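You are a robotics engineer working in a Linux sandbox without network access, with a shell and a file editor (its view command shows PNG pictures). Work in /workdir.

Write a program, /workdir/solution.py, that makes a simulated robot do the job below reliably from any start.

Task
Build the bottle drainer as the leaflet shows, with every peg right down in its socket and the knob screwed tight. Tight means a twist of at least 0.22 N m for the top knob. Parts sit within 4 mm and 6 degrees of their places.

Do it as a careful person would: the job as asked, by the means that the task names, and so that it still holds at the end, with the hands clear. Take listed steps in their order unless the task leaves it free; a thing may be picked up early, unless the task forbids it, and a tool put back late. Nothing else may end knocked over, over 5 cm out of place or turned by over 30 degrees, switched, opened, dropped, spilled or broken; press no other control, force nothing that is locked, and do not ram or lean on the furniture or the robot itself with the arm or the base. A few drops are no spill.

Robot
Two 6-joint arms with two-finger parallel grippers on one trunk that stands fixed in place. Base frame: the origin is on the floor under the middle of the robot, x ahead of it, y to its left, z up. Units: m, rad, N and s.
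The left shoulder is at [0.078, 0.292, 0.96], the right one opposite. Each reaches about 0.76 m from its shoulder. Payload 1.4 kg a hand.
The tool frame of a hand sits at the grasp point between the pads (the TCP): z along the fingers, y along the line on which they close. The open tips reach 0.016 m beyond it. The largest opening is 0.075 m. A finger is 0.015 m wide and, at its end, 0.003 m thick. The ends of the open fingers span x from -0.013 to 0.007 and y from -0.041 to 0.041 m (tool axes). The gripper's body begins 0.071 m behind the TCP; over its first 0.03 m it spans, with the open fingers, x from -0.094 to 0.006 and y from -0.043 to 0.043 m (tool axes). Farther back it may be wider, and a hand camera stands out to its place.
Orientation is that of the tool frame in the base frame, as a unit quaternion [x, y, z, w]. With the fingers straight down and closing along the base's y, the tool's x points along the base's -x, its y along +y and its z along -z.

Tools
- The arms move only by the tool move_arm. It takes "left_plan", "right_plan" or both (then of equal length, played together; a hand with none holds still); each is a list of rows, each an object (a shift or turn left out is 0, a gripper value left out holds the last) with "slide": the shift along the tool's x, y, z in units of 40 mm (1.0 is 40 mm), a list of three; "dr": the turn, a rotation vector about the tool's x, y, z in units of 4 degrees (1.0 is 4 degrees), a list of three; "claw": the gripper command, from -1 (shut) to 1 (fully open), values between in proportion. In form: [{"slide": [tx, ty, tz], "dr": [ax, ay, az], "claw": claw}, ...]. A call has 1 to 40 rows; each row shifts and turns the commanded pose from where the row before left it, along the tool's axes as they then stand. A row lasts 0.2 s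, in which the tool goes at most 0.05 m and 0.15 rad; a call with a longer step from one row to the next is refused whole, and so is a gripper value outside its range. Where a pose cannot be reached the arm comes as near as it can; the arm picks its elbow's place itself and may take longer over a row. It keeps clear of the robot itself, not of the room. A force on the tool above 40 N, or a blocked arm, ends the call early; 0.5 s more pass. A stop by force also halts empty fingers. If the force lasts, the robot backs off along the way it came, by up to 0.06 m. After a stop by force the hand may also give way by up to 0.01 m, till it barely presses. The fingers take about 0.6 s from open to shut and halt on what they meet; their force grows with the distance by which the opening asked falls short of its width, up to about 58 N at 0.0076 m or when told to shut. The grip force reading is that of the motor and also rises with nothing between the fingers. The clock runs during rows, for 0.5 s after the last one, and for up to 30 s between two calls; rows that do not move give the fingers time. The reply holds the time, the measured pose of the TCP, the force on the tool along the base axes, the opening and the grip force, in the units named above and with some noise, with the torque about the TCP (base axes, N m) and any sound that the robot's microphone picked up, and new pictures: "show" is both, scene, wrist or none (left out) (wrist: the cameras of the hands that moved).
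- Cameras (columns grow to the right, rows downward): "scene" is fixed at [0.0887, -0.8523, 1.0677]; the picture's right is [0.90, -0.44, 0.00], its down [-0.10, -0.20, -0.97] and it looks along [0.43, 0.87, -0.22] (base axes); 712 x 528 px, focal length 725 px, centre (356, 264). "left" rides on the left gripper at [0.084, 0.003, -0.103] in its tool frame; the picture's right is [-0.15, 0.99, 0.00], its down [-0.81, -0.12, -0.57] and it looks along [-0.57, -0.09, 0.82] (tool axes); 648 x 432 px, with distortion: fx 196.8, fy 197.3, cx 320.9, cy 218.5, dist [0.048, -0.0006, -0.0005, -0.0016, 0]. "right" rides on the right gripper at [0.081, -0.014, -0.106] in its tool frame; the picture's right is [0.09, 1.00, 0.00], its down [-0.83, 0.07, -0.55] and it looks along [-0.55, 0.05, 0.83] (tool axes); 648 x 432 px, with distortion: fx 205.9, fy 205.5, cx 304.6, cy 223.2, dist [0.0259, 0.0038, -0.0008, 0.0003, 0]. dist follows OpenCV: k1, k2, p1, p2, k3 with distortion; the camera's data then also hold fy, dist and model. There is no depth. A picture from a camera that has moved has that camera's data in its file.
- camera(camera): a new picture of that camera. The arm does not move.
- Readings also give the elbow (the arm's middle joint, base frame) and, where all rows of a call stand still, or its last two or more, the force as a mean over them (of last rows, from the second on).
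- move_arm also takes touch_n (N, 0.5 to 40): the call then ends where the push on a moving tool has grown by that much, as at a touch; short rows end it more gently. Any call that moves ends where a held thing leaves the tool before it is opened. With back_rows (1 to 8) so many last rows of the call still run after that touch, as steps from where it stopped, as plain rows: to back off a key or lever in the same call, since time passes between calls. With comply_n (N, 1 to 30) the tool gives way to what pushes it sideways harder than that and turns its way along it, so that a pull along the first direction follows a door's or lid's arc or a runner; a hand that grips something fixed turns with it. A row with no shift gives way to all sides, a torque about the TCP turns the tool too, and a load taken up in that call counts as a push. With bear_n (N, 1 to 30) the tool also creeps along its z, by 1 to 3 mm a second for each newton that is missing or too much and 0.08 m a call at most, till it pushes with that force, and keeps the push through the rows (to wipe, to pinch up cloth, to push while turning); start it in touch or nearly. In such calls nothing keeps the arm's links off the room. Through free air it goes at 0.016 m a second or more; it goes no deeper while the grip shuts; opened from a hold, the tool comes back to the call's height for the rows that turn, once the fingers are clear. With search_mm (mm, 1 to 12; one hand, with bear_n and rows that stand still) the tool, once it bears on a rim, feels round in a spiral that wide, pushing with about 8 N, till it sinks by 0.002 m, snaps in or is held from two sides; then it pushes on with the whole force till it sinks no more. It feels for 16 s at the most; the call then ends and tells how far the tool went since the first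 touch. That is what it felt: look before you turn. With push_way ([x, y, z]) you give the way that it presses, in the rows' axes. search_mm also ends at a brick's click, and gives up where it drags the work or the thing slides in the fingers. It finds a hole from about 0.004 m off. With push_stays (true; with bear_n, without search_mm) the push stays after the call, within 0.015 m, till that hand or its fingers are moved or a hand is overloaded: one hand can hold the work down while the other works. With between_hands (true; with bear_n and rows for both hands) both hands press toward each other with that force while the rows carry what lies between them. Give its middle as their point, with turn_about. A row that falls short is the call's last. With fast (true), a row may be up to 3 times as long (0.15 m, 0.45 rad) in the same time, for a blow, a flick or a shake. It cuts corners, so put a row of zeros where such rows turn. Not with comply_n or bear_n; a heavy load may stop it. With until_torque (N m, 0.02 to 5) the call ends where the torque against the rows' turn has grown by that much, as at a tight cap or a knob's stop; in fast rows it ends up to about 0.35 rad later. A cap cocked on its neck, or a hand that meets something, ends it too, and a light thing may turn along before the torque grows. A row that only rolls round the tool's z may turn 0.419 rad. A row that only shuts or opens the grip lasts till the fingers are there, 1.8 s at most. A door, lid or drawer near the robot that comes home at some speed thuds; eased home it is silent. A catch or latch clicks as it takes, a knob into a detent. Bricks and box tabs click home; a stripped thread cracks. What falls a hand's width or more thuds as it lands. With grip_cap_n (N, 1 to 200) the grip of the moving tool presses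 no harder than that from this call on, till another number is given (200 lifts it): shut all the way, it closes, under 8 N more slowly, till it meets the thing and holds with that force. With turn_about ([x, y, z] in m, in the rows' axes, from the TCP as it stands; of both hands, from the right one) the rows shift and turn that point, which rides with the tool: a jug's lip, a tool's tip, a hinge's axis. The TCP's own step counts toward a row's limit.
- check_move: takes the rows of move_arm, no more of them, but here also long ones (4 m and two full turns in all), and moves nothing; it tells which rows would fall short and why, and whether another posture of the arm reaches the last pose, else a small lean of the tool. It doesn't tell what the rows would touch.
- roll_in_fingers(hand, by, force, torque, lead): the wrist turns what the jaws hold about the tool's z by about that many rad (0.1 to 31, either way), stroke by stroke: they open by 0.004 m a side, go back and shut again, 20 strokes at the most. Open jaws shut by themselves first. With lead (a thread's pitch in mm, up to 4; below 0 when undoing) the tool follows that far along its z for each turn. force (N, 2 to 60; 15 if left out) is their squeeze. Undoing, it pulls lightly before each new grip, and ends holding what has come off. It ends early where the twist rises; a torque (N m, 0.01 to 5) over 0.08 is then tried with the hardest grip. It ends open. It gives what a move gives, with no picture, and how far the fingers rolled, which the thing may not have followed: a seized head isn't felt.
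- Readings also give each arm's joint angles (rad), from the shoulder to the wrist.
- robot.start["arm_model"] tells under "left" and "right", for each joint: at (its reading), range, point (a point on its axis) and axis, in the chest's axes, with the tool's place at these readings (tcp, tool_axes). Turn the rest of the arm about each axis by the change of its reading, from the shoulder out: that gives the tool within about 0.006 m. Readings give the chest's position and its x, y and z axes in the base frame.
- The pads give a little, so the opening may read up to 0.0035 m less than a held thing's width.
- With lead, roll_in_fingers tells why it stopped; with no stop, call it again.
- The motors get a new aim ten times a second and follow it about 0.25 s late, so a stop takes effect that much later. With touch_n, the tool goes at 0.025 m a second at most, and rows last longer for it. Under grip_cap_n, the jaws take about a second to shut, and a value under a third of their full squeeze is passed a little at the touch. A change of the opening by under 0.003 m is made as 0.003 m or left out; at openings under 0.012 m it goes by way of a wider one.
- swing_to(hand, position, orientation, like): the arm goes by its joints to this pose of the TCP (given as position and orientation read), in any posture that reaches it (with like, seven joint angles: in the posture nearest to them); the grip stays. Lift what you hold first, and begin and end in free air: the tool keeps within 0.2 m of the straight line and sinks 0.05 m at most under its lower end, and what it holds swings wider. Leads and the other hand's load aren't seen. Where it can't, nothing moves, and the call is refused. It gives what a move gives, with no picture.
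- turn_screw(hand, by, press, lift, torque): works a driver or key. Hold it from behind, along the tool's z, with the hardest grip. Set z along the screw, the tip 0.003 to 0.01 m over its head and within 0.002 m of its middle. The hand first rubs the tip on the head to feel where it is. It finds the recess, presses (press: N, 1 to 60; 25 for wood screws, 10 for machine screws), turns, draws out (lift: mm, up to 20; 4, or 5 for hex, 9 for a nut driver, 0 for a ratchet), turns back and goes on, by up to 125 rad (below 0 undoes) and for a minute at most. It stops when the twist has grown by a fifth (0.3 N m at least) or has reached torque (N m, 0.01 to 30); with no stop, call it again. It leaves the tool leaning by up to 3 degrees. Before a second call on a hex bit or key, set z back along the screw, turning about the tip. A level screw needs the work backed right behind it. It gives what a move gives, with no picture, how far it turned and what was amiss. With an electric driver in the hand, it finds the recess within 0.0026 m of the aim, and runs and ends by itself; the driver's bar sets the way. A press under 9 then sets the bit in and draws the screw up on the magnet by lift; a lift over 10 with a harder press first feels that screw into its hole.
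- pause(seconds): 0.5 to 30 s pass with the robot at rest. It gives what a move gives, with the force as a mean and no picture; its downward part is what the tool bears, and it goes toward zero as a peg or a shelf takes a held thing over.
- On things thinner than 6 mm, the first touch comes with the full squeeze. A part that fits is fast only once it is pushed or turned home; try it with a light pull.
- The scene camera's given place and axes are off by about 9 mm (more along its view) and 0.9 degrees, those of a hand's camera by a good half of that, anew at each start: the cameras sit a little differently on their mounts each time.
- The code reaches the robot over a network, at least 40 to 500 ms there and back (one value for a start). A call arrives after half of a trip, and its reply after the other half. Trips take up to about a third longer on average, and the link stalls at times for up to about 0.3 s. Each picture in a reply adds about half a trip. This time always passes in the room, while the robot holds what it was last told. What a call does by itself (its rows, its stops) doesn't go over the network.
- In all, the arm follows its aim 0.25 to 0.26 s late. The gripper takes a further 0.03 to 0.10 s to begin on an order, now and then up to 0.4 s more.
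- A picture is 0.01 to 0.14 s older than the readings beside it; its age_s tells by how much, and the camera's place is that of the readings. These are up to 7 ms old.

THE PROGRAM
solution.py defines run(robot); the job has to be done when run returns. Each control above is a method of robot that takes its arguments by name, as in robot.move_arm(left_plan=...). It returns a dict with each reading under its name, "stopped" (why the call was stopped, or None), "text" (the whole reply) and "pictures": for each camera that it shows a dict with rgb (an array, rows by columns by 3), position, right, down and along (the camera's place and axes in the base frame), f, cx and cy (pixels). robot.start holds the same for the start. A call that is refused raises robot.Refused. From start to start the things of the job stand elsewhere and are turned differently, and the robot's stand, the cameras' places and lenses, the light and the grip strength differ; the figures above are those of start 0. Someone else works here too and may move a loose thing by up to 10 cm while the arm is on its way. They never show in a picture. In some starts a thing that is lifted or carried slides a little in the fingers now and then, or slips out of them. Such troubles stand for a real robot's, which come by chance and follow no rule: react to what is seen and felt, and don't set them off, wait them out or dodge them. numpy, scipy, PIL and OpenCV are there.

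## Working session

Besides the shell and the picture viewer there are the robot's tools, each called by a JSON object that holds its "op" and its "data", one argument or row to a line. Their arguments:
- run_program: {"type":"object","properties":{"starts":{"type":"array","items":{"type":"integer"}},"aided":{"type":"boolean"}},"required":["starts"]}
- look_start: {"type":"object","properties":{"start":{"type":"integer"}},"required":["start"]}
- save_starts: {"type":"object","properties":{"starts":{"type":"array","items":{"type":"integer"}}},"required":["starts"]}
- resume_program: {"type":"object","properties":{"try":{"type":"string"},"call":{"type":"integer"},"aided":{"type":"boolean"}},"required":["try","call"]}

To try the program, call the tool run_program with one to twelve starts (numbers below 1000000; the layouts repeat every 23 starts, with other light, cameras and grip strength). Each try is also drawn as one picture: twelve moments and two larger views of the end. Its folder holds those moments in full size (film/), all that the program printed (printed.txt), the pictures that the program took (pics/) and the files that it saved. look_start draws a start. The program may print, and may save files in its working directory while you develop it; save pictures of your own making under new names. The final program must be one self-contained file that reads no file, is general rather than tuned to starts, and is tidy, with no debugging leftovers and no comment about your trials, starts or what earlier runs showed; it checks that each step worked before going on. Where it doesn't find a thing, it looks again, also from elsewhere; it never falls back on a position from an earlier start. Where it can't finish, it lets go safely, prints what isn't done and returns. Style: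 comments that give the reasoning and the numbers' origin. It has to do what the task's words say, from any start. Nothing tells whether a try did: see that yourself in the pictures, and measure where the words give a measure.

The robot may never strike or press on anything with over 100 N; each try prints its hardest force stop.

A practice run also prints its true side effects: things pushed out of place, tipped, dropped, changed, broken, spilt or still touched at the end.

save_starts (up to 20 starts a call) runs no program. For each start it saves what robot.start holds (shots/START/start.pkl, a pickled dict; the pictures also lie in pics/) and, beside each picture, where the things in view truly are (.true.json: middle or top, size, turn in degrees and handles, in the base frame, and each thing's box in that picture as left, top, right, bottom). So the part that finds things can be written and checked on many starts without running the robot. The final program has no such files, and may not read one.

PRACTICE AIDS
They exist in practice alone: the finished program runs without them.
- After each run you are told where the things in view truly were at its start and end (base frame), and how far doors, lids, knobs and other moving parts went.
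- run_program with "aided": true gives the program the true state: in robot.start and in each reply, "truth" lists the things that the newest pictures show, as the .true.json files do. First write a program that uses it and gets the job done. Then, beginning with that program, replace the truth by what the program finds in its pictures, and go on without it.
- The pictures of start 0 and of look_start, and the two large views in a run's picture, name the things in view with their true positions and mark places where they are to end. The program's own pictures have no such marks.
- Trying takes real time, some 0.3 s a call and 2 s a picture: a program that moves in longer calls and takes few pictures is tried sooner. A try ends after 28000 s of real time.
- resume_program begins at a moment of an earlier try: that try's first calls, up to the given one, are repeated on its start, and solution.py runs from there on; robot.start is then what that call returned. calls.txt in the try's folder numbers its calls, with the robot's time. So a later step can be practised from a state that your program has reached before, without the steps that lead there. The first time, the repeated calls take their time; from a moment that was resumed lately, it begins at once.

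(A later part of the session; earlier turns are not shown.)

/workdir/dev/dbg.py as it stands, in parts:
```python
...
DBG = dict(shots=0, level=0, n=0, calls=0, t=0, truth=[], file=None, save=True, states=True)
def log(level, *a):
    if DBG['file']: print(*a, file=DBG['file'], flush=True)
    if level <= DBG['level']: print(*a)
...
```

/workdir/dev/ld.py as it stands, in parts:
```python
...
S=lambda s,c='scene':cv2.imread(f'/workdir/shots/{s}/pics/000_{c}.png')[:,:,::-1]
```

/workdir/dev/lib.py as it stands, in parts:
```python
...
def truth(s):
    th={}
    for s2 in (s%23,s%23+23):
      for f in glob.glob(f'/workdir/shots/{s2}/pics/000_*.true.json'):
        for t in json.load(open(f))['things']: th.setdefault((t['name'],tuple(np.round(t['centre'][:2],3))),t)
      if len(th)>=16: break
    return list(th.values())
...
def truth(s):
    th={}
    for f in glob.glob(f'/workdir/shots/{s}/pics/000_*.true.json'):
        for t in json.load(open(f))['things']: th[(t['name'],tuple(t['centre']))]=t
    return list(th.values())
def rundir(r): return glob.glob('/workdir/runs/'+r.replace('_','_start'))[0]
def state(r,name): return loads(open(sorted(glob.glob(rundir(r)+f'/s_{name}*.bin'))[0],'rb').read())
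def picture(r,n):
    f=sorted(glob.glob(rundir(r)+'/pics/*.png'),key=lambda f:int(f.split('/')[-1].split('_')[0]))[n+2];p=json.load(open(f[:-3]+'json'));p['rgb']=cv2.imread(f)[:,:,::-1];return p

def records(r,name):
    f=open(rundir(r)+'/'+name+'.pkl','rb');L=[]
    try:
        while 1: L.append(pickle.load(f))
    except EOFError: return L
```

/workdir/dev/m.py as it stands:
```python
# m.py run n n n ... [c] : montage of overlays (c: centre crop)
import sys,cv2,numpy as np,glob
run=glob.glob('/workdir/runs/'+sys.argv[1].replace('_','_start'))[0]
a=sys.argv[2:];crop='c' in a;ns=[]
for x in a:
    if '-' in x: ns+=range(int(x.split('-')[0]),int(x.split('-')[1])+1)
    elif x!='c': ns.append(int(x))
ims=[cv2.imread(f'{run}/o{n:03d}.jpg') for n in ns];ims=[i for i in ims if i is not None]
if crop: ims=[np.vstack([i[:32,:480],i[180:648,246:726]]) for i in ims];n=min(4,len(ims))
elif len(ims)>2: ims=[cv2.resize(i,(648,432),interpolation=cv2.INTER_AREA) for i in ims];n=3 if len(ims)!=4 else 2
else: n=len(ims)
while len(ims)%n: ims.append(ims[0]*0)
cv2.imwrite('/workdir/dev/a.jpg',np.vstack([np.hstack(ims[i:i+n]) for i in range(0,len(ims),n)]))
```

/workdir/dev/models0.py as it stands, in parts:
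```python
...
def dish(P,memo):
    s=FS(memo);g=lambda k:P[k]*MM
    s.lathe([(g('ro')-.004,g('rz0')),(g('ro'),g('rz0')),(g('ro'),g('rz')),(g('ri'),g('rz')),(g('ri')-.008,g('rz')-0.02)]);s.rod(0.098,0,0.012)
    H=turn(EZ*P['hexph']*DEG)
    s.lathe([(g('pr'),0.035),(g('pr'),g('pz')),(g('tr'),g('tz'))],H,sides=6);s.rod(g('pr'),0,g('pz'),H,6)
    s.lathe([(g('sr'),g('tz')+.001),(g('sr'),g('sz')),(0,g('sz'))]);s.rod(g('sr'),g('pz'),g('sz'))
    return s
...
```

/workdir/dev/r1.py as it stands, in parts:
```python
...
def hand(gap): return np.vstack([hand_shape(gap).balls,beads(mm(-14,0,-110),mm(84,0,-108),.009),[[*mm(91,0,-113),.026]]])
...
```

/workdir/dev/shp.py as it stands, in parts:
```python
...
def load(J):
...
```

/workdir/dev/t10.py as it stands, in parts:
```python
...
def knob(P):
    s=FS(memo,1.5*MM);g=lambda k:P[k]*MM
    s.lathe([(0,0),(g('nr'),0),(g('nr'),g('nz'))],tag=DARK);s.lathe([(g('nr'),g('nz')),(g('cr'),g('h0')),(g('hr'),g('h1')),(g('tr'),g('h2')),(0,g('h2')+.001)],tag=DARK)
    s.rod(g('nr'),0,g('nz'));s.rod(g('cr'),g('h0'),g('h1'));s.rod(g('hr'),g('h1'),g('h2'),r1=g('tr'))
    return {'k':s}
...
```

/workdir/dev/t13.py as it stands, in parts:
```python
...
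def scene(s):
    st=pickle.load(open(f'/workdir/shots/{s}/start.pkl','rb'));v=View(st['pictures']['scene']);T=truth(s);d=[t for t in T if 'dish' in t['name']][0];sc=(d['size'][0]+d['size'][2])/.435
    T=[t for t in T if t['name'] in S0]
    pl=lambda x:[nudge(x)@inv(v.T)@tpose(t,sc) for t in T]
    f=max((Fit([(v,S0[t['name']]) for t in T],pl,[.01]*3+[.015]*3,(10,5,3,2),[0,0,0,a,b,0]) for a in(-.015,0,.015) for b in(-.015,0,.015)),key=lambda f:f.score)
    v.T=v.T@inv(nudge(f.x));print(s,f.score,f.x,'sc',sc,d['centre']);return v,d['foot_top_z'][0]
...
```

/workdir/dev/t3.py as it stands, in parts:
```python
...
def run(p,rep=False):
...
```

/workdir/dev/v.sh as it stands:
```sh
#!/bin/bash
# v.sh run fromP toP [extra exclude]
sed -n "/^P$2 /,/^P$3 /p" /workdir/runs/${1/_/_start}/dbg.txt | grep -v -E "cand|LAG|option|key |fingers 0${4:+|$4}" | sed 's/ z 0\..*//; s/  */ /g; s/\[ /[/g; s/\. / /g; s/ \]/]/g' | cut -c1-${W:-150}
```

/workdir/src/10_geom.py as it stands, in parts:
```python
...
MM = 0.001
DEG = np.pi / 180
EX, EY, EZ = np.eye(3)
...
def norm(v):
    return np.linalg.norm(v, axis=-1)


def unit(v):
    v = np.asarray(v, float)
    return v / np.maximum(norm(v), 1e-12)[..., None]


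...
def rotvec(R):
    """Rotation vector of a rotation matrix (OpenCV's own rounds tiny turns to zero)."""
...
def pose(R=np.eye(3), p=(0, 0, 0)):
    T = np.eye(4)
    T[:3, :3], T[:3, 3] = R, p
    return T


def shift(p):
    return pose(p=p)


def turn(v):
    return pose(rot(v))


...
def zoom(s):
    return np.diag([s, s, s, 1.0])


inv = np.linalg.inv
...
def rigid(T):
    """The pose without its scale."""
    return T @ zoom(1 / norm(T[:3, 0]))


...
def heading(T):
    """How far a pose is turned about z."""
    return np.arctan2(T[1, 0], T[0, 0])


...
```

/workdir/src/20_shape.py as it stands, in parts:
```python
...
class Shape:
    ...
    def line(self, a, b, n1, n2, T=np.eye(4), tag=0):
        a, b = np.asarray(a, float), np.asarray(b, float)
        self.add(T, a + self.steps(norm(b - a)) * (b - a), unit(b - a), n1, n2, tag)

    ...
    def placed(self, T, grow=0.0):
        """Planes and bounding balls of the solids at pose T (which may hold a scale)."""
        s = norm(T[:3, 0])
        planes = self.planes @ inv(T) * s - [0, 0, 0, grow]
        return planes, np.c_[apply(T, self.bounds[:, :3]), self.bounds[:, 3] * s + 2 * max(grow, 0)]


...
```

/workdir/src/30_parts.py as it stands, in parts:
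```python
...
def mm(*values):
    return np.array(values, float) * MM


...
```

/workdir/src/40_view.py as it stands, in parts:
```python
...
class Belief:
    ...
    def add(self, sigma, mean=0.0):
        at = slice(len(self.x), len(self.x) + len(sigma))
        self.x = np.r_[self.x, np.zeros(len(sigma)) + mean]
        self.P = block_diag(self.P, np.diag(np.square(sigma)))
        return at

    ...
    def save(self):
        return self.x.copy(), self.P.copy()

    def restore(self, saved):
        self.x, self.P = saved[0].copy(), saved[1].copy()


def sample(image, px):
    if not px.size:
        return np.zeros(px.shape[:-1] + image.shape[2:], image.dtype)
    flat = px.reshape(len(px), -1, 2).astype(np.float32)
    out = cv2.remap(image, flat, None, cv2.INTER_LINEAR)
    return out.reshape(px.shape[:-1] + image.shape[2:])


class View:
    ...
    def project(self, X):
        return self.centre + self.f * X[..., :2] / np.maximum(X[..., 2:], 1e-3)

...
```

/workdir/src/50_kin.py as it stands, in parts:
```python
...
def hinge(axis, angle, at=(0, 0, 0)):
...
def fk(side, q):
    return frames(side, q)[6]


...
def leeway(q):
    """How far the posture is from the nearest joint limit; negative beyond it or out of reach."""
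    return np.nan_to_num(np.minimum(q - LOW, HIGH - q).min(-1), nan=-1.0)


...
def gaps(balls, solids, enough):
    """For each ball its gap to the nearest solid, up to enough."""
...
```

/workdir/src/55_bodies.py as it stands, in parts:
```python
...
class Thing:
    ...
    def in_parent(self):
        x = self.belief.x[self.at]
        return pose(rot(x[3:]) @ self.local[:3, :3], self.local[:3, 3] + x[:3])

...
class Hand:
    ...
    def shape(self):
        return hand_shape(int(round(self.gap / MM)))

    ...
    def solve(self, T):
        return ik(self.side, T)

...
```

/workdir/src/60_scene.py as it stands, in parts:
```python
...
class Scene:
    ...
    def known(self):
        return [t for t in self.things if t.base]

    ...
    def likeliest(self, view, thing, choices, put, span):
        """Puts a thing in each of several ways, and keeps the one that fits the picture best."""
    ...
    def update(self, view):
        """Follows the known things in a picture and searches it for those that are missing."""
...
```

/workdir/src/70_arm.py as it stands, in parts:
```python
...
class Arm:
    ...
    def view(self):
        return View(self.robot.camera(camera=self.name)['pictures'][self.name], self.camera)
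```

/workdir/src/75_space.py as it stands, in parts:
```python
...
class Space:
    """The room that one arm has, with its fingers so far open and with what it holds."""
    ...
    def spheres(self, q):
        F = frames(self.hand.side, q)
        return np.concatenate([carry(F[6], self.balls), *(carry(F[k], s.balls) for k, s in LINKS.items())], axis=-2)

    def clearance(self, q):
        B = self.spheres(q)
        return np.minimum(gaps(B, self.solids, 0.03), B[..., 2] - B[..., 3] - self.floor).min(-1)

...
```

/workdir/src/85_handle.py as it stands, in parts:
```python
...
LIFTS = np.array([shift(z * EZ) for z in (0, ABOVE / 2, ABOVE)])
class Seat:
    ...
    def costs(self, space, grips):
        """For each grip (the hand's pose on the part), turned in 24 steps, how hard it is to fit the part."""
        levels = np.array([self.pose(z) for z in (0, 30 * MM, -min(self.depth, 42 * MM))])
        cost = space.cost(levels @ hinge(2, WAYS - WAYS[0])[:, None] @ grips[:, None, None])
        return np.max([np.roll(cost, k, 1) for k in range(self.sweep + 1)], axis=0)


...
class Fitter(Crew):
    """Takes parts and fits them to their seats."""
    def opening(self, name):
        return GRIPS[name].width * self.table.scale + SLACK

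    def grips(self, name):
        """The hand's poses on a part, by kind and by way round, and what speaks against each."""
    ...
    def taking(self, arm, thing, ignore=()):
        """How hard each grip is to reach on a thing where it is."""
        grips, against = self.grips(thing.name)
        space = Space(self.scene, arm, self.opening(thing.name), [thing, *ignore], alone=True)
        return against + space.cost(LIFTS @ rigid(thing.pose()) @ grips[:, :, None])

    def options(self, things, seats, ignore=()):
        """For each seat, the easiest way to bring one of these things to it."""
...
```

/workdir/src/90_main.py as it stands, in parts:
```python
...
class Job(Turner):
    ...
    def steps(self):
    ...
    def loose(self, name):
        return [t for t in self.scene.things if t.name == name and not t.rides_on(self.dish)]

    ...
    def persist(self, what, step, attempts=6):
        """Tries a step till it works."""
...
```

```bash
cd /workdir/dev && cat > t5.py <<'E'
from lib import *
c=state('021_10','346');S=c.scene;K=S.knob;print(K.pose()[:3,3],[r.pose()[:3,3] for r in S.racks],[heading(r.pose())/DEG for r in S.racks],S.dish.pose()[:3,3],S.table.scale)
pegs=c.loose('peg');print([p.pose()[:2,3].round(3) for p in pegs])
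for arm in c.arms:
    for ig in ([],pegs,pegs+S.racks):
        t=c.taking(arm,K,ig);print(arm.name,len(ig),t.min(1).round(1))
    g=c.grips('knob')[0];sp=Space(S,arm,c.opening('knob'),[K],alone=True);print('fit',c.stack[K].costs(sp,g[:,0]).min(1).round(1))
c=state('021_8','140');S=c.scene;arm=c.arms[1];sp=Space(S,arm);print(arm.hand.q,sp.clearance(arm.hand.q),arm.hand.leeway(arm.hand.q))
B=sp.spheres(arm.hand.q)
for t in S.known(): 
    g=gaps(B,t.shape.placed(t.pose()),.03)
    if g.min()<.02: print(t.name,g.min())
E
OMP_NUM_THREADS=1 python t5.py 2>&1 | tail -22
```

```text
[ 0.767 -0.33   0.721] [array([0.517, 0.124, 0.721]), array([ 0.483, -0.381,  0.721])] [np.float64(-26.800237547163043), np.float64(-179.98320750081854)] [ 0.46  -0.088  0.721] 1.0559615624190566
[array([0.515, 0.178]), array([ 0.509, -0.334]), array([ 0.509, -0.381]), array([ 0.509, -0.429]), array([ 0.456, -0.382]), array([ 0.456, -0.429])]
left 0 [inf inf inf inf inf inf inf inf inf inf inf inf inf inf inf inf inf inf inf inf inf inf inf inf]
left 6 [inf inf inf inf inf inf inf inf inf inf inf inf inf inf inf inf inf inf inf inf inf inf inf inf]
left 8 [inf inf inf inf inf inf inf inf inf inf inf inf inf inf inf inf inf inf inf inf inf inf inf inf]
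fit [inf inf inf inf inf inf inf inf inf inf 4.8 4.4 1.  0.7 0.7 0.4 0.6 0.4 0.6 0.4 0.5 0.4 0.5 0.4]
right 0 [inf inf inf inf inf inf inf inf inf inf inf inf inf inf inf inf inf inf inf inf inf inf inf inf]
right 6 [inf inf inf inf inf inf inf inf inf inf inf inf inf inf inf inf inf inf inf inf inf inf inf inf]
right 8 [inf inf inf inf inf inf inf inf inf inf inf inf inf inf inf inf inf inf inf inf inf inf inf inf]
fit [inf inf 1.3 1.1 0.9 0.5 0.8 0.4 0.7 0.3 0.7 0.4 0.7 0.4 0.7 0.4 0.6 0.4 0.6 0.4 0.6 0.4 0.5 0.4]
[ 0.766  0.139  2.719 -0.768  1.891 -0.328] 0.008269537256852737 0.32426814289829187
peg 0.008269537256852737
```

```bash
cd /workdir/dev && cat > t5.py <<'E'
from lib import *
for s in range(23):
    out={}
    for s2 in (s,s+23):
        for t in truth(s2):
            n=t['name']
            if 'peg' in n or 'dish' in n or n not in('top knob','wooden spacer','red hub','green hub'): continue
            p=t['centre'];out.setdefault(n[:3],set()).add(round(np.hypot(p[0]-.06,abs(p[1])-.3),3))
    print(s,{k:[float(x) for x in v] for k,v in sorted(out.items())})
for n in('026','077','199','274'): print(state('021_10',n).scene.knob.pose()[:3,3])
E
OMP_NUM_THREADS=1 python t5.py 2>&1 | tail -28; grep -n "found" ../runs/021_start10/dbg.txt
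```

```text
0 {'gre': [0.603], 'red': [0.339], 'woo': [0.676]}
1 {'gre': [0.69], 'red': [0.661], 'woo': [0.635]}
2 {'gre': [0.586], 'red': [0.6], 'woo': [0.663]}
3 {'gre': [0.49], 'red': [0.635], 'woo': [0.561]}
4 {'gre': [0.58], 'red': [0.422], 'woo': [0.495]}
5 {'gre': [0.603], 'red': [0.573], 'woo': [0.449]}
6 {'gre': [0.592], 'red': [0.712], 'woo': [0.348]}
7 {'gre': [0.634], 'red': [0.456], 'woo': [0.479]}
8 {'gre': [0.679], 'red': [0.659], 'woo': [0.673]}
9 {'gre': [0.603], 'red': [0.584], 'woo': [0.485]}
10 {'gre': [0.631], 'red': [0.692], 'woo': [0.533]}
11 {'gre': [0.504], 'red': [0.484], 'woo': [0.61]}
12 {'gre': [0.585], 'red': [0.651], 'woo': [0.564]}
13 {'gre': [0.624], 'red': [0.322], 'woo': [0.471]}
14 {'gre': [0.58], 'red': [0.563], 'woo': [0.613]}
15 {'gre': [0.586], 'red': [0.49], 'woo': [0.566]}
16 {'gre': [0.629], 'red': [0.647], 'woo': [0.56]}
17 {'gre': [0.418], 'red': [0.56], 'woo': [0.496]}
18 {'gre': [0.566], 'red': [0.696], 'woo': [0.577]}
19 {'gre': [0.645], 'red': [0.31], 'woo': [0.572]}
20 {'gre': [0.348], 'red': [0.493], 'woo': [0.629]}
21 {'gre': [0.538], 'red': [0.632], 'woo': [0.465]}
22 {'gre': [0.32], 'red': [0.508], 'woo': [0.566]}
[ 0.763 -0.338  0.719]
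[ 0.764 -0.334  0.722]
[ 0.765 -0.334  0.721]
[ 0.764 -0.333  0.721]
24:   found rack [0.614 0.128] 0.6
46:   found rack [0.595 0.082] 0.65
69:   found spacer [0.668 0.21 ] 0.6
214:   found spacer [0.606 0.203] 0.61
247:   found rack [0.491 0.099] 0.57
299:   found dish [ 0.424 -0.121] 0.66
316:   found rack [ 0.442 -0.371] 0.75
321:   found green hub [0.597 0.064] 0.48
334:   found knob [ 0.696 -0.322] 0.65
357:   found red hub [ 0.691 -0.147] 0.44
384:   found green hub [0.641 0.077] 0.47
401:   found red hub [ 0.693 -0.159] 0.5
406:   found spacer [0.571 0.199] 0.74
424:   found dish [ 0.432 -0.077] 0.71
437:   found spacer [0.565 0.213] 0.81
450:   found dish [ 0.431 -0.086] 0.63
455:   found spacer [0.568 0.216] 0.76
471:   found dish [ 0.457 -0.1  ] 0.59
476:   found knob [ 0.755 -0.329] 0.66
```

```bash
cd /workdir/dev && cat > t5.py <<'E'
from lib import *
ims=[]
for s in range(40):
    st=pickle.load(open(f'/workdir/shots/{s}/start.pkl','rb'));P=st['pictures'];p=P['scene']
    for a in('right','left'):
        R=np.array([p[k] for k in('right','down','along')]);c=P[a];Rc=np.array([c[k] for k in('right','down','along')])
        pr=lambda X:(lambda Y:(Y[:2]/Y[2]*p['f']+[p['cx'],p['cy']],Y[2]))(R@(np.array(X)-p['position']))
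        u,z=pr(c['position']);h=int(.05/abs(z)*p['f'])
        if z>0 and z<.6 and h<u[0]<p['rgb'].shape[1]-h and h<u[1]<p['rgb'].shape[0]-h:
            im=cv2.resize(cv2.getRectSubPix(np.ascontiguousarray(p['rgb'][...,::-1]),(2*h,2*h),tuple(u)),(300,300),interpolation=cv2.INTER_CUBIC);im=(255*(im/255)**.6).astype(np.uint8)
            for k,col in enumerate([(0,0,255),(0,255,0),(255,0,0)]):
                v=(pr(c['position']+.02*Rc[k])[0]-u)*150/h+150;cv2.line(im,(150,150),tuple(v.astype(int)),col,1)
            ims.append(im)
print(len(ims));ims=(ims+ims)[:8];cv2.imwrite('a.jpg',np.vstack([np.hstack(ims[:4]),np.hstack(ims[4:])]))
E
OMP_NUM_THREADS=1 python t5.py 2>&1 | tail -8
```

```text
4
```

View /workdir/dev/a.jpg

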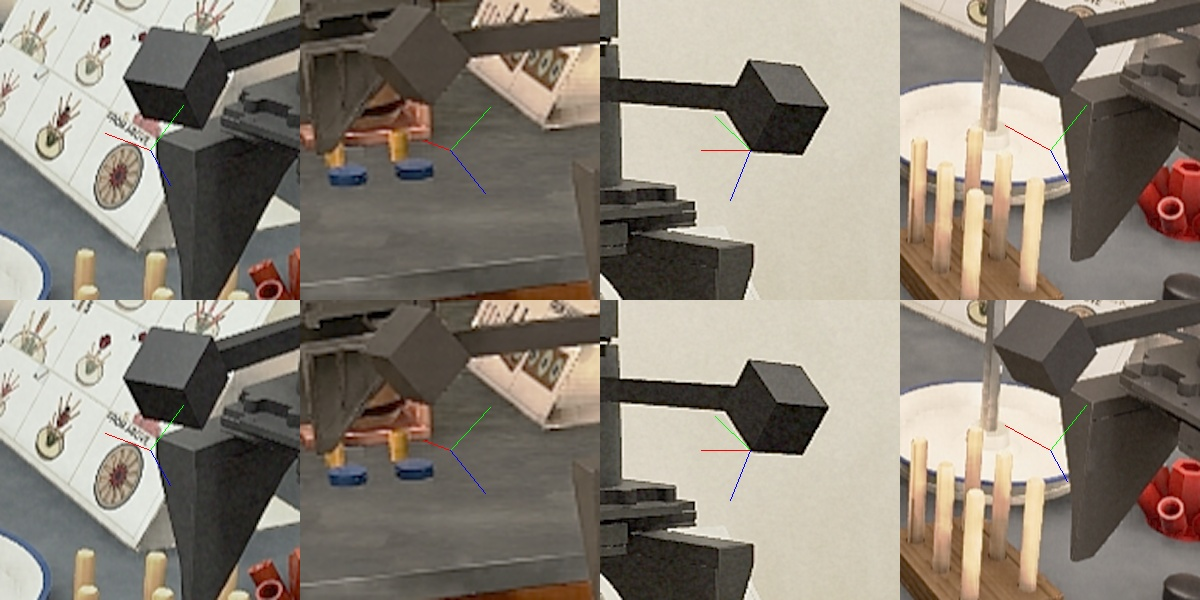

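```bash
cd /workdir/dev && cat > t5.py <<'E'
from lib import *
c=state('021_8','140');S=c.scene;seats=[s for s in c.sockets[S.green] if not s.part]
o=min(c.options(c.loose('peg'),seats),key=lambda o:o.cost);arm=o.arm
q=arm.hand.solve(LIFTS[-1]@rigid(o.thing.pose())@o.grip);sp=Space(S,arm);print(arm.name,arm.hand.q,q,sp.clearance(q),arm.hand.pose()[:3],o.thing.pose()[:3,3],S.dish.pose()[:3,3])
print(sp.clearance(np.linspace(arm.hand.q,q,20))*1e3)
for e in (arm.hand.q,q):
    up=arm.hand.solve(np.array([shift(z*EZ)@fk(1,e) for z in np.arange(0,.16,.01)]));print(sp.clearance(up)*1e3,arm.hand.leeway(up))
E
OMP_NUM_THREADS=1 python t5.py 2>&1 | tail -22
```

```text
right [ 0.766  0.139  2.719 -0.768  1.891 -0.328] [-0.217  0.809  1.124  0.969  1.826  0.8  ] 0.0131719038283048 [[-0.19  -0.552  0.812  0.365]
 [-0.607  0.716  0.344 -0.098]
 [-0.772 -0.427 -0.471  0.854]] [ 0.535 -0.417  0.718] [ 0.478 -0.088  0.713]
[ 8.27  -6.674 -1.288  3.571 11.889 10.224  3.057  5.152 19.568 30.    30.    30.    30.    30.    30.    27.838 16.116 12.443  8.921 13.172]
[ 8.27   5.92  10.478 18.664 26.849 30.    30.    30.    30.    30.    30.    30.    30.    30.    30.    30.   ] [0.324 0.337 0.352 0.369 0.388 0.408 0.431 0.455 0.48  0.508 0.536 0.565 0.596 0.628 0.661 0.695]
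[13.172 23.172 30.    30.    30.    30.    30.    30.    30.    30.    30.    30.       nan    nan    nan    nan] [ 0.587  0.551  0.514  0.476  0.436  0.394  0.349  0.303  0.252  0.195  0.13   0.044 -1.    -1.    -1.    -1.   ]
```

```bash
cd /workdir/dev && cp -r ../src src_bak3 && cat > t6.py <<'E'
from t3 import *
b=dict(jit=.45,jitr=1.9,dr=.15,drr=.25,drt=0,sc=[.5,1.3,1.5,2,.7,.7],lf=1,lb=1e-3,ll=.41,gm=.18,rest=.65)
for ch in ({},dict(gm=0),dict(lf=1e-3,sc=[1.1,1.6,1.8,2.3,1.2,1.2]),dict(gm=0,lf=1e-3,sc=[1.1,1.6,1.8,2.3,1.2,1.2]),dict(gm=0,lf=1e-3,dr=.2,drr=.45,sc=[1.1,1.6,1.8,2.3,1.2,1.2])): print(ch);print(run({**b,**ch},True))
E
OMP_NUM_THREADS=1 python t6.py | grep -v -E "at10 (9|b)"; sed -n 1,58p ../src/40_view.py
```

```text
{}
all 638 [2.48 1.82 1.26] old [3.03 1.9  1.33]
at10 allmoving 51 [1.54 0.87 0.66] old [2.   1.23 0.72]
7260.238780583554
{'gm': 0}
all 638 [2.65 1.84 1.29] old [3.03 1.9  1.33]
at10 allmoving 51 [1.59 0.92 0.66] old [2.   1.23 0.72]
7396.173801686531
{'lf': 0.001, 'sc': [1.1, 1.6, 1.8, 2.3, 1.2, 1.2]}
all 638 [2.54 1.83 1.25] old [3.03 1.9  1.33]
at10 allmoving 51 [1.57 0.97 0.69] old [2.   1.23 0.72]
7285.745991677532
{'gm': 0, 'lf': 0.001, 'sc': [1.1, 1.6, 1.8, 2.3, 1.2, 1.2]}
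all 638 [2.71 1.85 1.28] old [3.03 1.9  1.33]
at10 allmoving 51 [1.62 1.02 0.68] old [2.   1.23 0.72]
7415.6401007861605
{'gm': 0, 'lf': 0.001, 'dr': 0.2, 'drr': 0.45, 'sc': [1.1, 1.6, 1.8, 2.3, 1.2, 1.2]}
all 638 [2.68 1.84 1.28] old [3.03 1.9  1.33]
at10 allmoving 51 [1.59 1.02 0.65] old [2.   1.23 0.72]
7408.424732214267
# ---------------------------------------------------------------- fitting shapes to pictures

class Belief:
    """All that the cameras measure (arm errors, table, scale, poses), as one Gaussian."""

    def __init__(self):
        self.x, self.P = np.zeros(0), np.zeros((0, 0))

    def add(self, sigma, mean=0.0):
        at = slice(len(self.x), len(self.x) + len(sigma))
        self.x = np.r_[self.x, np.zeros(len(sigma)) + mean]
        self.P = block_diag(self.P, np.diag(np.square(sigma)))
        return at

    def forget(self, at, keep=0.0):
        self.x[at] *= keep
        self.P[at] *= keep
        self.P[:, at] *= keep

    def loosen(self, at, spread):
        self.P[at, at] += spread @ spread.T

    def tie(self, index, source, factor):
        """Lets one unknown go along with another."""
        self.P[index] += factor * self.P[source]
        self.P[:, index] += factor * self.P[:, source]

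    def measure(self, H, value, noise):
        """A Kalman update that discounts a value far from what was expected."""
        S, miss = H @ self.P @ H.T + noise, value - H @ self.x
        gain = self.P @ H.T @ inv(S) / max(1, miss @ inv(S) @ miss / (4 * len(miss)))
        self.x, self.P = self.x + gain @ miss, self.P - gain @ H @ self.P

    def save(self):
        return self.x.copy(), self.P.copy()

    def restore(self, saved):
        self.x, self.P = saved[0].copy(), saved[1].copy()


def sample(image, px):
    if not px.size:
        return np.zeros(px.shape[:-1] + image.shape[2:], image.dtype)
    flat = px.reshape(len(px), -1, 2).astype(np.float32)
    out = cv2.remap(image, flat, None, cv2.INTER_LINEAR)
    return out.reshape(px.shape[:-1] + image.shape[2:])


class View:
    """A picture freed of lens distortion, with its colour gradients."""

    def __init__(self, picture, camera):
        rgb = np.ascontiguousarray(picture['rgb'], np.uint8)
        self.camera, self.size = camera, np.array(rgb.shape[1::-1])
        self.f, self.centre = picture['f'], np.array([picture['cx'], picture['cy']])
        ideal = np.array([[self.f, 0, self.centre[0]], [0, self.f, self.centre[1]], [0, 0, 1]])
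        lens = ideal.copy()
        lens[1, 1] = picture.get('fy', self.f)
```

```bash
cd /workdir/dev && cat >> lib.py <<'E'

class End(BaseException): pass
class Replay:
    "gives the recorded replies of a run from a call on (the run must have begun at call 0)"
    class Refused(Exception): pass
    def __init__(s,r,call,last=10**6):
        s.r,s.C,s.i,s.last=r,records(r,'calls'),call,last;DBG.update(save=False,states=False,calls=call)
        DBG['shots']=sum(n=='camera' for n,_ in s.C[:call+1]);DBG['n']=DBG['shots']+10*(call>20)
    def __getattr__(s,n):
        def call(**kw):
            s.i+=1
            if s.i>=min(len(s.C),s.last) or s.C[s.i][0]!=n: raise End(s.i,n)
            x=dict(s.C[s.i][1]);DBG['calls']=s.i
            if x.get('truth'): DBG['truth']=x['truth']
            if n=='camera': DBG['shots']+=1;x['pictures']={kw['camera']:picture(s.r,DBG['shots'])}
            return x
        return call
def replay(r,call,last=10**6):
    c=state(r,'%03d'%call);R=Replay(r,call,last)
    for a in c.arms: a.robot=R
    return c
E
cat > t7.py <<'E'
from lib import *
def by_colour(S,view,peg):
    pivots=np.arange(-14,14.1,.4)*DEG
    T=inv(view.camera.pose())@peg.parent.pose()@hinge(1,pivots)@peg.in_parent()@zoom(S.table.scale)
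    eye=inv(T)[:,:3,3];tips=np.c_[5.15*MM*unit(eye*[1,1,0]),np.ones(len(T))]
    px=view.project((T@tips[...,None])[:,:3,0]);col=np.log(sample(view.smooth,px)+10)
    own=np.median(col[:12],0);d=col-own;light=d.mean(1)
    like=(norm(d-light[:,None])<.11)&(light>-.7)
    k=np.argmax(np.cumsum(like-.5));return (pivots[k]/DEG+.2).round(1),''.join('#' if l else '.' for l in like)
old=Fitter.watch
def watch(s,arm,thing):
    v=old(s,arm,thing)
    if thing.name=='peg' and sys._getframe(1).f_code.co_name=='enter':
        S=s.scene;b=S.belief.save();L=thing.local;T0=thing.in_parent();col=by_colour(S,v,thing);t=time.time()
        def put(a): thing.put(arm.hand,turn(a*EY)@T0,np.r_[mm(.5,.3,.5),.3*DEG,1.5*DEG,.3*DEG],np.zeros(3))
        S.likeliest(v,thing,np.arange(-12,13,3)*DEG,put,0)
        print(DBG['n'],'multi %.1f'%(rotvec(thing.in_parent()@inv(T0))[1]/DEG),*col,round(np.arccos(-T0[2,2])/DEG))
        thing.local=L;S.belief.restore(b)
    return v
Fitter.watch=watch
for r,a,b in(('021_10',77,154),('021_1',44,115),('021_8',93,140)):
    a=min(int(f.split('_')[-2]) for f in glob.glob(rundir(r)+'/s_*') if int(f.split('_')[-2])>=a)
    c=replay(r,a,b);print(r)
    try:
        for st in c.steps()[3:]: c.persist(*st)
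    except End as e: print(e)
E
time OMP_NUM_THREADS=1 python t7.py 2>&1 | tail -62
```

```text
021_10
41 multi 0.1 -0.2 ###################################.................................... 25
42 multi -0.2 -0.6 ##################################..................................... 25
43 multi 3.7 3.0 ###########################################............................ 27
44 multi 5.1 3.8 #############################################.......................... 29
45 multi 7.0 5.0 ################################################....................... 30
50 multi -0.1 -0.6 ##################################..................................... 25
51 multi -0.0 -0.6 ##################################..................................... 25
52 multi -0.0 -0.2 ###################################.................................... 27
57 multi 0.1 -0.6 ##################################..................................... 34
58 multi 0.1 -0.2 ###################################.................................... 34
(154, 'move_arm')
021_1
31 multi 0.1 0.2 ####################################................................... 24
32 multi 4.4 -0.6 ##################################..................................... 25
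33 multi 5.8 5.8 ##################################################..................... 29
34 multi 4.3 4.2 ##############################################......................... 33
39 multi -0.0 -0.2 ###################################.................................... 20
40 multi 4.8 -0.6 ##################################..................................... 20
45 multi 0.0 -0.2 ###################################......##............................ 25
46 multi -0.0 -3.8 ##########################............................................. 25
(115, 'camera')
021_8
47 multi -0.0 -0.6 ##################################.#................................... 19
48 multi -0.0 -1.0 #################################...................................... 19
49 multi 0.1 -1.4 ################################....................................... 21
50 multi 0.1 -0.6 ##################################..................................... 23
51 multi 0.3 -0.2 ###################################.................................... 26
Trying to fit peg 1 in the green hub: the peg does not go in.
52 multi 4.1 3.0 ###########################################.#.......................... 29
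53 multi 0.3 -0.6 ##################################.#................................... 32
54 multi 4.5 3.4 ############################################........................... 37
(140, 'move_arm')
real	0m54.473s
user	0m52.222s
sys	0m1.051s
```

```bash
cd /workdir/dev && python m.py 021_1 32 40 45 46 c && python - <<'E'
import cv2
im=cv2.imread('/workdir/dev/a.jpg');import numpy as np
cv2.imwrite('/workdir/dev/a.jpg',np.hstack([cv2.resize(im[260:420,480*k+160:480*k+340],None,fx=1.8,fy=1.8,interpolation=cv2.INTER_CUBIC) for k in range(4)]))
E
```

```text
(no output)
```

View /workdir/dev/a.jpg

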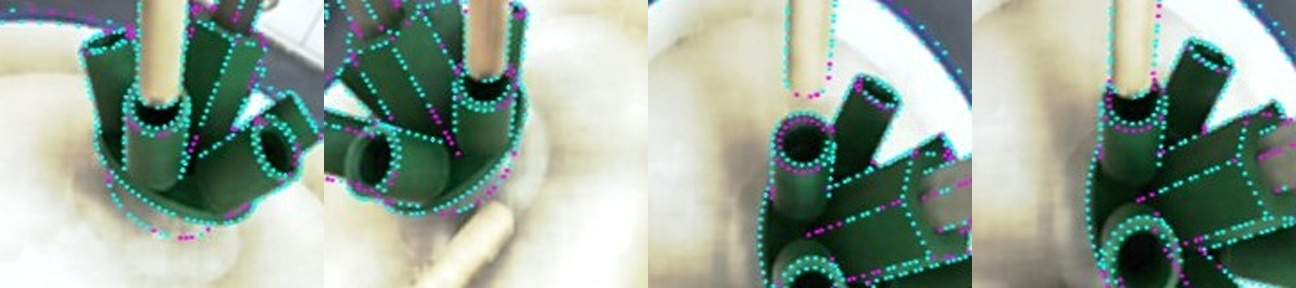

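```bash
cd /workdir && grep -h -E "on stud|pulled" runs/0*/dbg.txt | head; grep -E "  knob [0-9]" runs/021_start18/dbg.txt | tr '\n' ';' ; echo; grep -E "  knob [0-9]" runs/021_start1/dbg.txt | tr '\n' ';'; echo; W=170 dev/v.sh 021_10 108 115 "\^|File|raise|~~|step|finish|run_path|^$" | head -40; cat src/10_geom.py | grep -E "^def |^import|^from"
```

```text
   on stud [ 0.3 -0.3 -0.7] [2.8 0.9 0.6]
   pulled 0.0 [-2.5 -3.  -5.2]
   on stud [-1.2  3.9  1. ] [-1.5  0.2  3.4]
   pulled 11.7 [ 3.6 -2.5 -0.3]
   on stud [-0.5  1.1  1.3] [ 0.6 -0.5  4. ]
   pulled 11.7 [-4.6  1.5 -1.8]
   on stud [ 0.1 -0.2 -0.4] [0.2 0.1 2.4]
   pulled -0.4 [-4.2  0.9 -2.7]
   knob 1 5.9 -0.01;   knob 2 5.5 0.02;   knob 3 5.1 0.07;   knob 4 4.6 0.08;   knob 5 4.3 0.08;   knob 6 3.9 0.07;   knob 7 3.5 0.02;   knob 8 3.1 0.05;   knob 9 2.6 0.06;   knob 10 2.2 0.06;   knob 11 1.8 0.03;   knob 12 1.4 0.01;   knob 13 0.8 0.07;   knob 14 0.7 -0.02;   knob 15 0.4 0.22;   knob 16 0.3 0.57;
   knob 1 6.1 0.07;   knob 2 5.7 0.06;   knob 3 5.2 0.07;   knob 4 4.8 0.06;   knob 5 4.4 0.08;   knob 6 4.0 0.05;   knob 7 3.7 0.05;   knob 8 3.1 0.03;   knob 9 2.6 0.05;   knob 10 2.3 0.07;   knob 11 1.9 0.09;   knob 12 1.5 0.02;   knob 13 0.7 -0.01;   knob 14 0.2 0.02;   knob 15 0.3 -0.01;   knob 16 0.3 0.8;
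P108 c313 t709 right confirm<grasp<take [1.3 -17.1 -7] red 0.65/359 rac 0.43/21
 second try 19 True 213 13
P109 c315 t712 right confirm<close_in<grasp [0.8 -9.2 -4.3] red 0.65/305 rac 0.86/17
 at grasp [-17 -8.5 -4]
 second try 19 True 197 26
P110 c318 t715 right confirm<close_in<grasp [0.3 -1.9 -0.7] red 0.63/276 rac 0.91/24
 at grasp [-6.5 -0.6 0.3]
 second try 19 True 199 30
P111 c321 t718 right confirm<close_in<grasp [0.2 -1.6 -0.7] red 0.65/268 rac 0.95/27
 at grasp [1.3 0.3 2.4]
 shut 0.0324 0.0296
 second try 1 True 176 167
P112 c324 t722 right watch<take<fetch [-0.4 -0.5 -0.4] red 0.67/263 rac 0.82/35
 in hand [43 -0.4 31.8] [-0.866 0.004 -0.499] x [-0.8 -0.4 1.2 -217.9 -4.5 -129.1] gap 0.0324
 second try 1 False 181 198
P113 c326 t730 right watch<enter<fill [-0.8 -0.3 -0.1] dis 0.74/155 red 0.68/264 rac 0.75/79 peg 0.97/34 peg 0.94/38
 in hand [43 -0.3 31.8] [-0.866 0.004 -0.5] x [-0.8 -0.3 1.2 -218.8 -5 -130.3] gap 0.0324
 at 30 [0.2 4.9 31.3]
 second try 1 False 180 198
P114 c328 t732 right watch<enter<fill [-0.4 0.4 0.1] dis 0.73/223 red 0.68/264 spa 0.71/16 rac 0.79/80 peg 0.97/45 peg 0.10/4 peg 0.91/51
 in hand [43 -0.3 31.9] [-0.866 0.005 -0.5] x [-0.8 -0.3 1.2 -219.1 -5 -130.9] gap 0.0324
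 at 10 [0.7 0.4 13]
 in [0.7 -0.4 -4.5] [0.1 -0.4 -0] [0.8 0 -1.2]
 in [2 0.7 -21.5] [-0.1 -1 0.4] [-0.9 -1.9 0.5]
 in [0.3 0.3 -15.8] [-0.8 0.1 0.4] [0.3 0.6 -4.4]
 in [0.1 0.9 -20.2] [0.8 -0.6 -0] [-2.8 -3 3.8]
 in [-0.1 1 -10] [0.1 0.2 0.1] [-0.5 -0.6 -4.2]
 in [0.1 0.2 -20.4] [0.6 -0.9 4] [-3.1 -2.4 3.5]
 in [0.2 1.1 -11.1] [-0.1 0.1 0.2] [-0.4 0.4 -3.7]
 in [2.9 1.6 -17.8] [0.8 -1.1 -3.4] [-2.9 -3.1 4.6]
 in [-0.5 -0.2 -10.2] [0.3 0 0.1] [1.2 0.1 -2.5]
 in [0.6 1.4 -21.4] [0.3 -0.8 8.2] [-4 -2.3 -0.2]
 in [1.9 0.3 -8.5] [0.1 -0.1 -0.1] [2.3 0.2 -1.9]
 in [1.4 0.9 -20.4] [0.3 -1 -7.8] [-2.3 -2.4 0.5]
 in [0.3 -2.2 -9.8] [0.2 -0.2 -0] [-2.6 -0.6 -3.4]
 in [0.2 0.4 -26.9] [0.1 -0.2 13.4] [-3.1 -0.6 -1.5]
 lowered [3.5 2.2 -31.4] 66.5 [-7.7 -10 10.6]
P115 c345 t777 right release<fill<<lambda> [-0.3 -0.2 0] dis 0.63/525 red 0.66/321 spa 0.62/21 rac 0.72/24 peg 0.95/46 peg 0.74/26 peg 0.09/64 peg 0.76/19
import collections
import functools
import itertools
import cv2
import numpy as np
from scipy.linalg import block_diag
from scipy.sparse.csgraph import dijkstra
from scipy.spatial import ConvexHull
from scipy.spatial.transform import Rotation
def norm(v):
def unit(v):
def rot(v):
def rotvec(R):
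def swing(a, b):
def pose(R=np.eye(3), p=(0, 0, 0)):
def shift(p):
def turn(v):
def nudge(v):
def zoom(s):
def apply(T, X):
def skew(v):
def adjoint(T):
def rigid(T):
def angle(a, b):
def heading(T):
def wrap(value, period):
```

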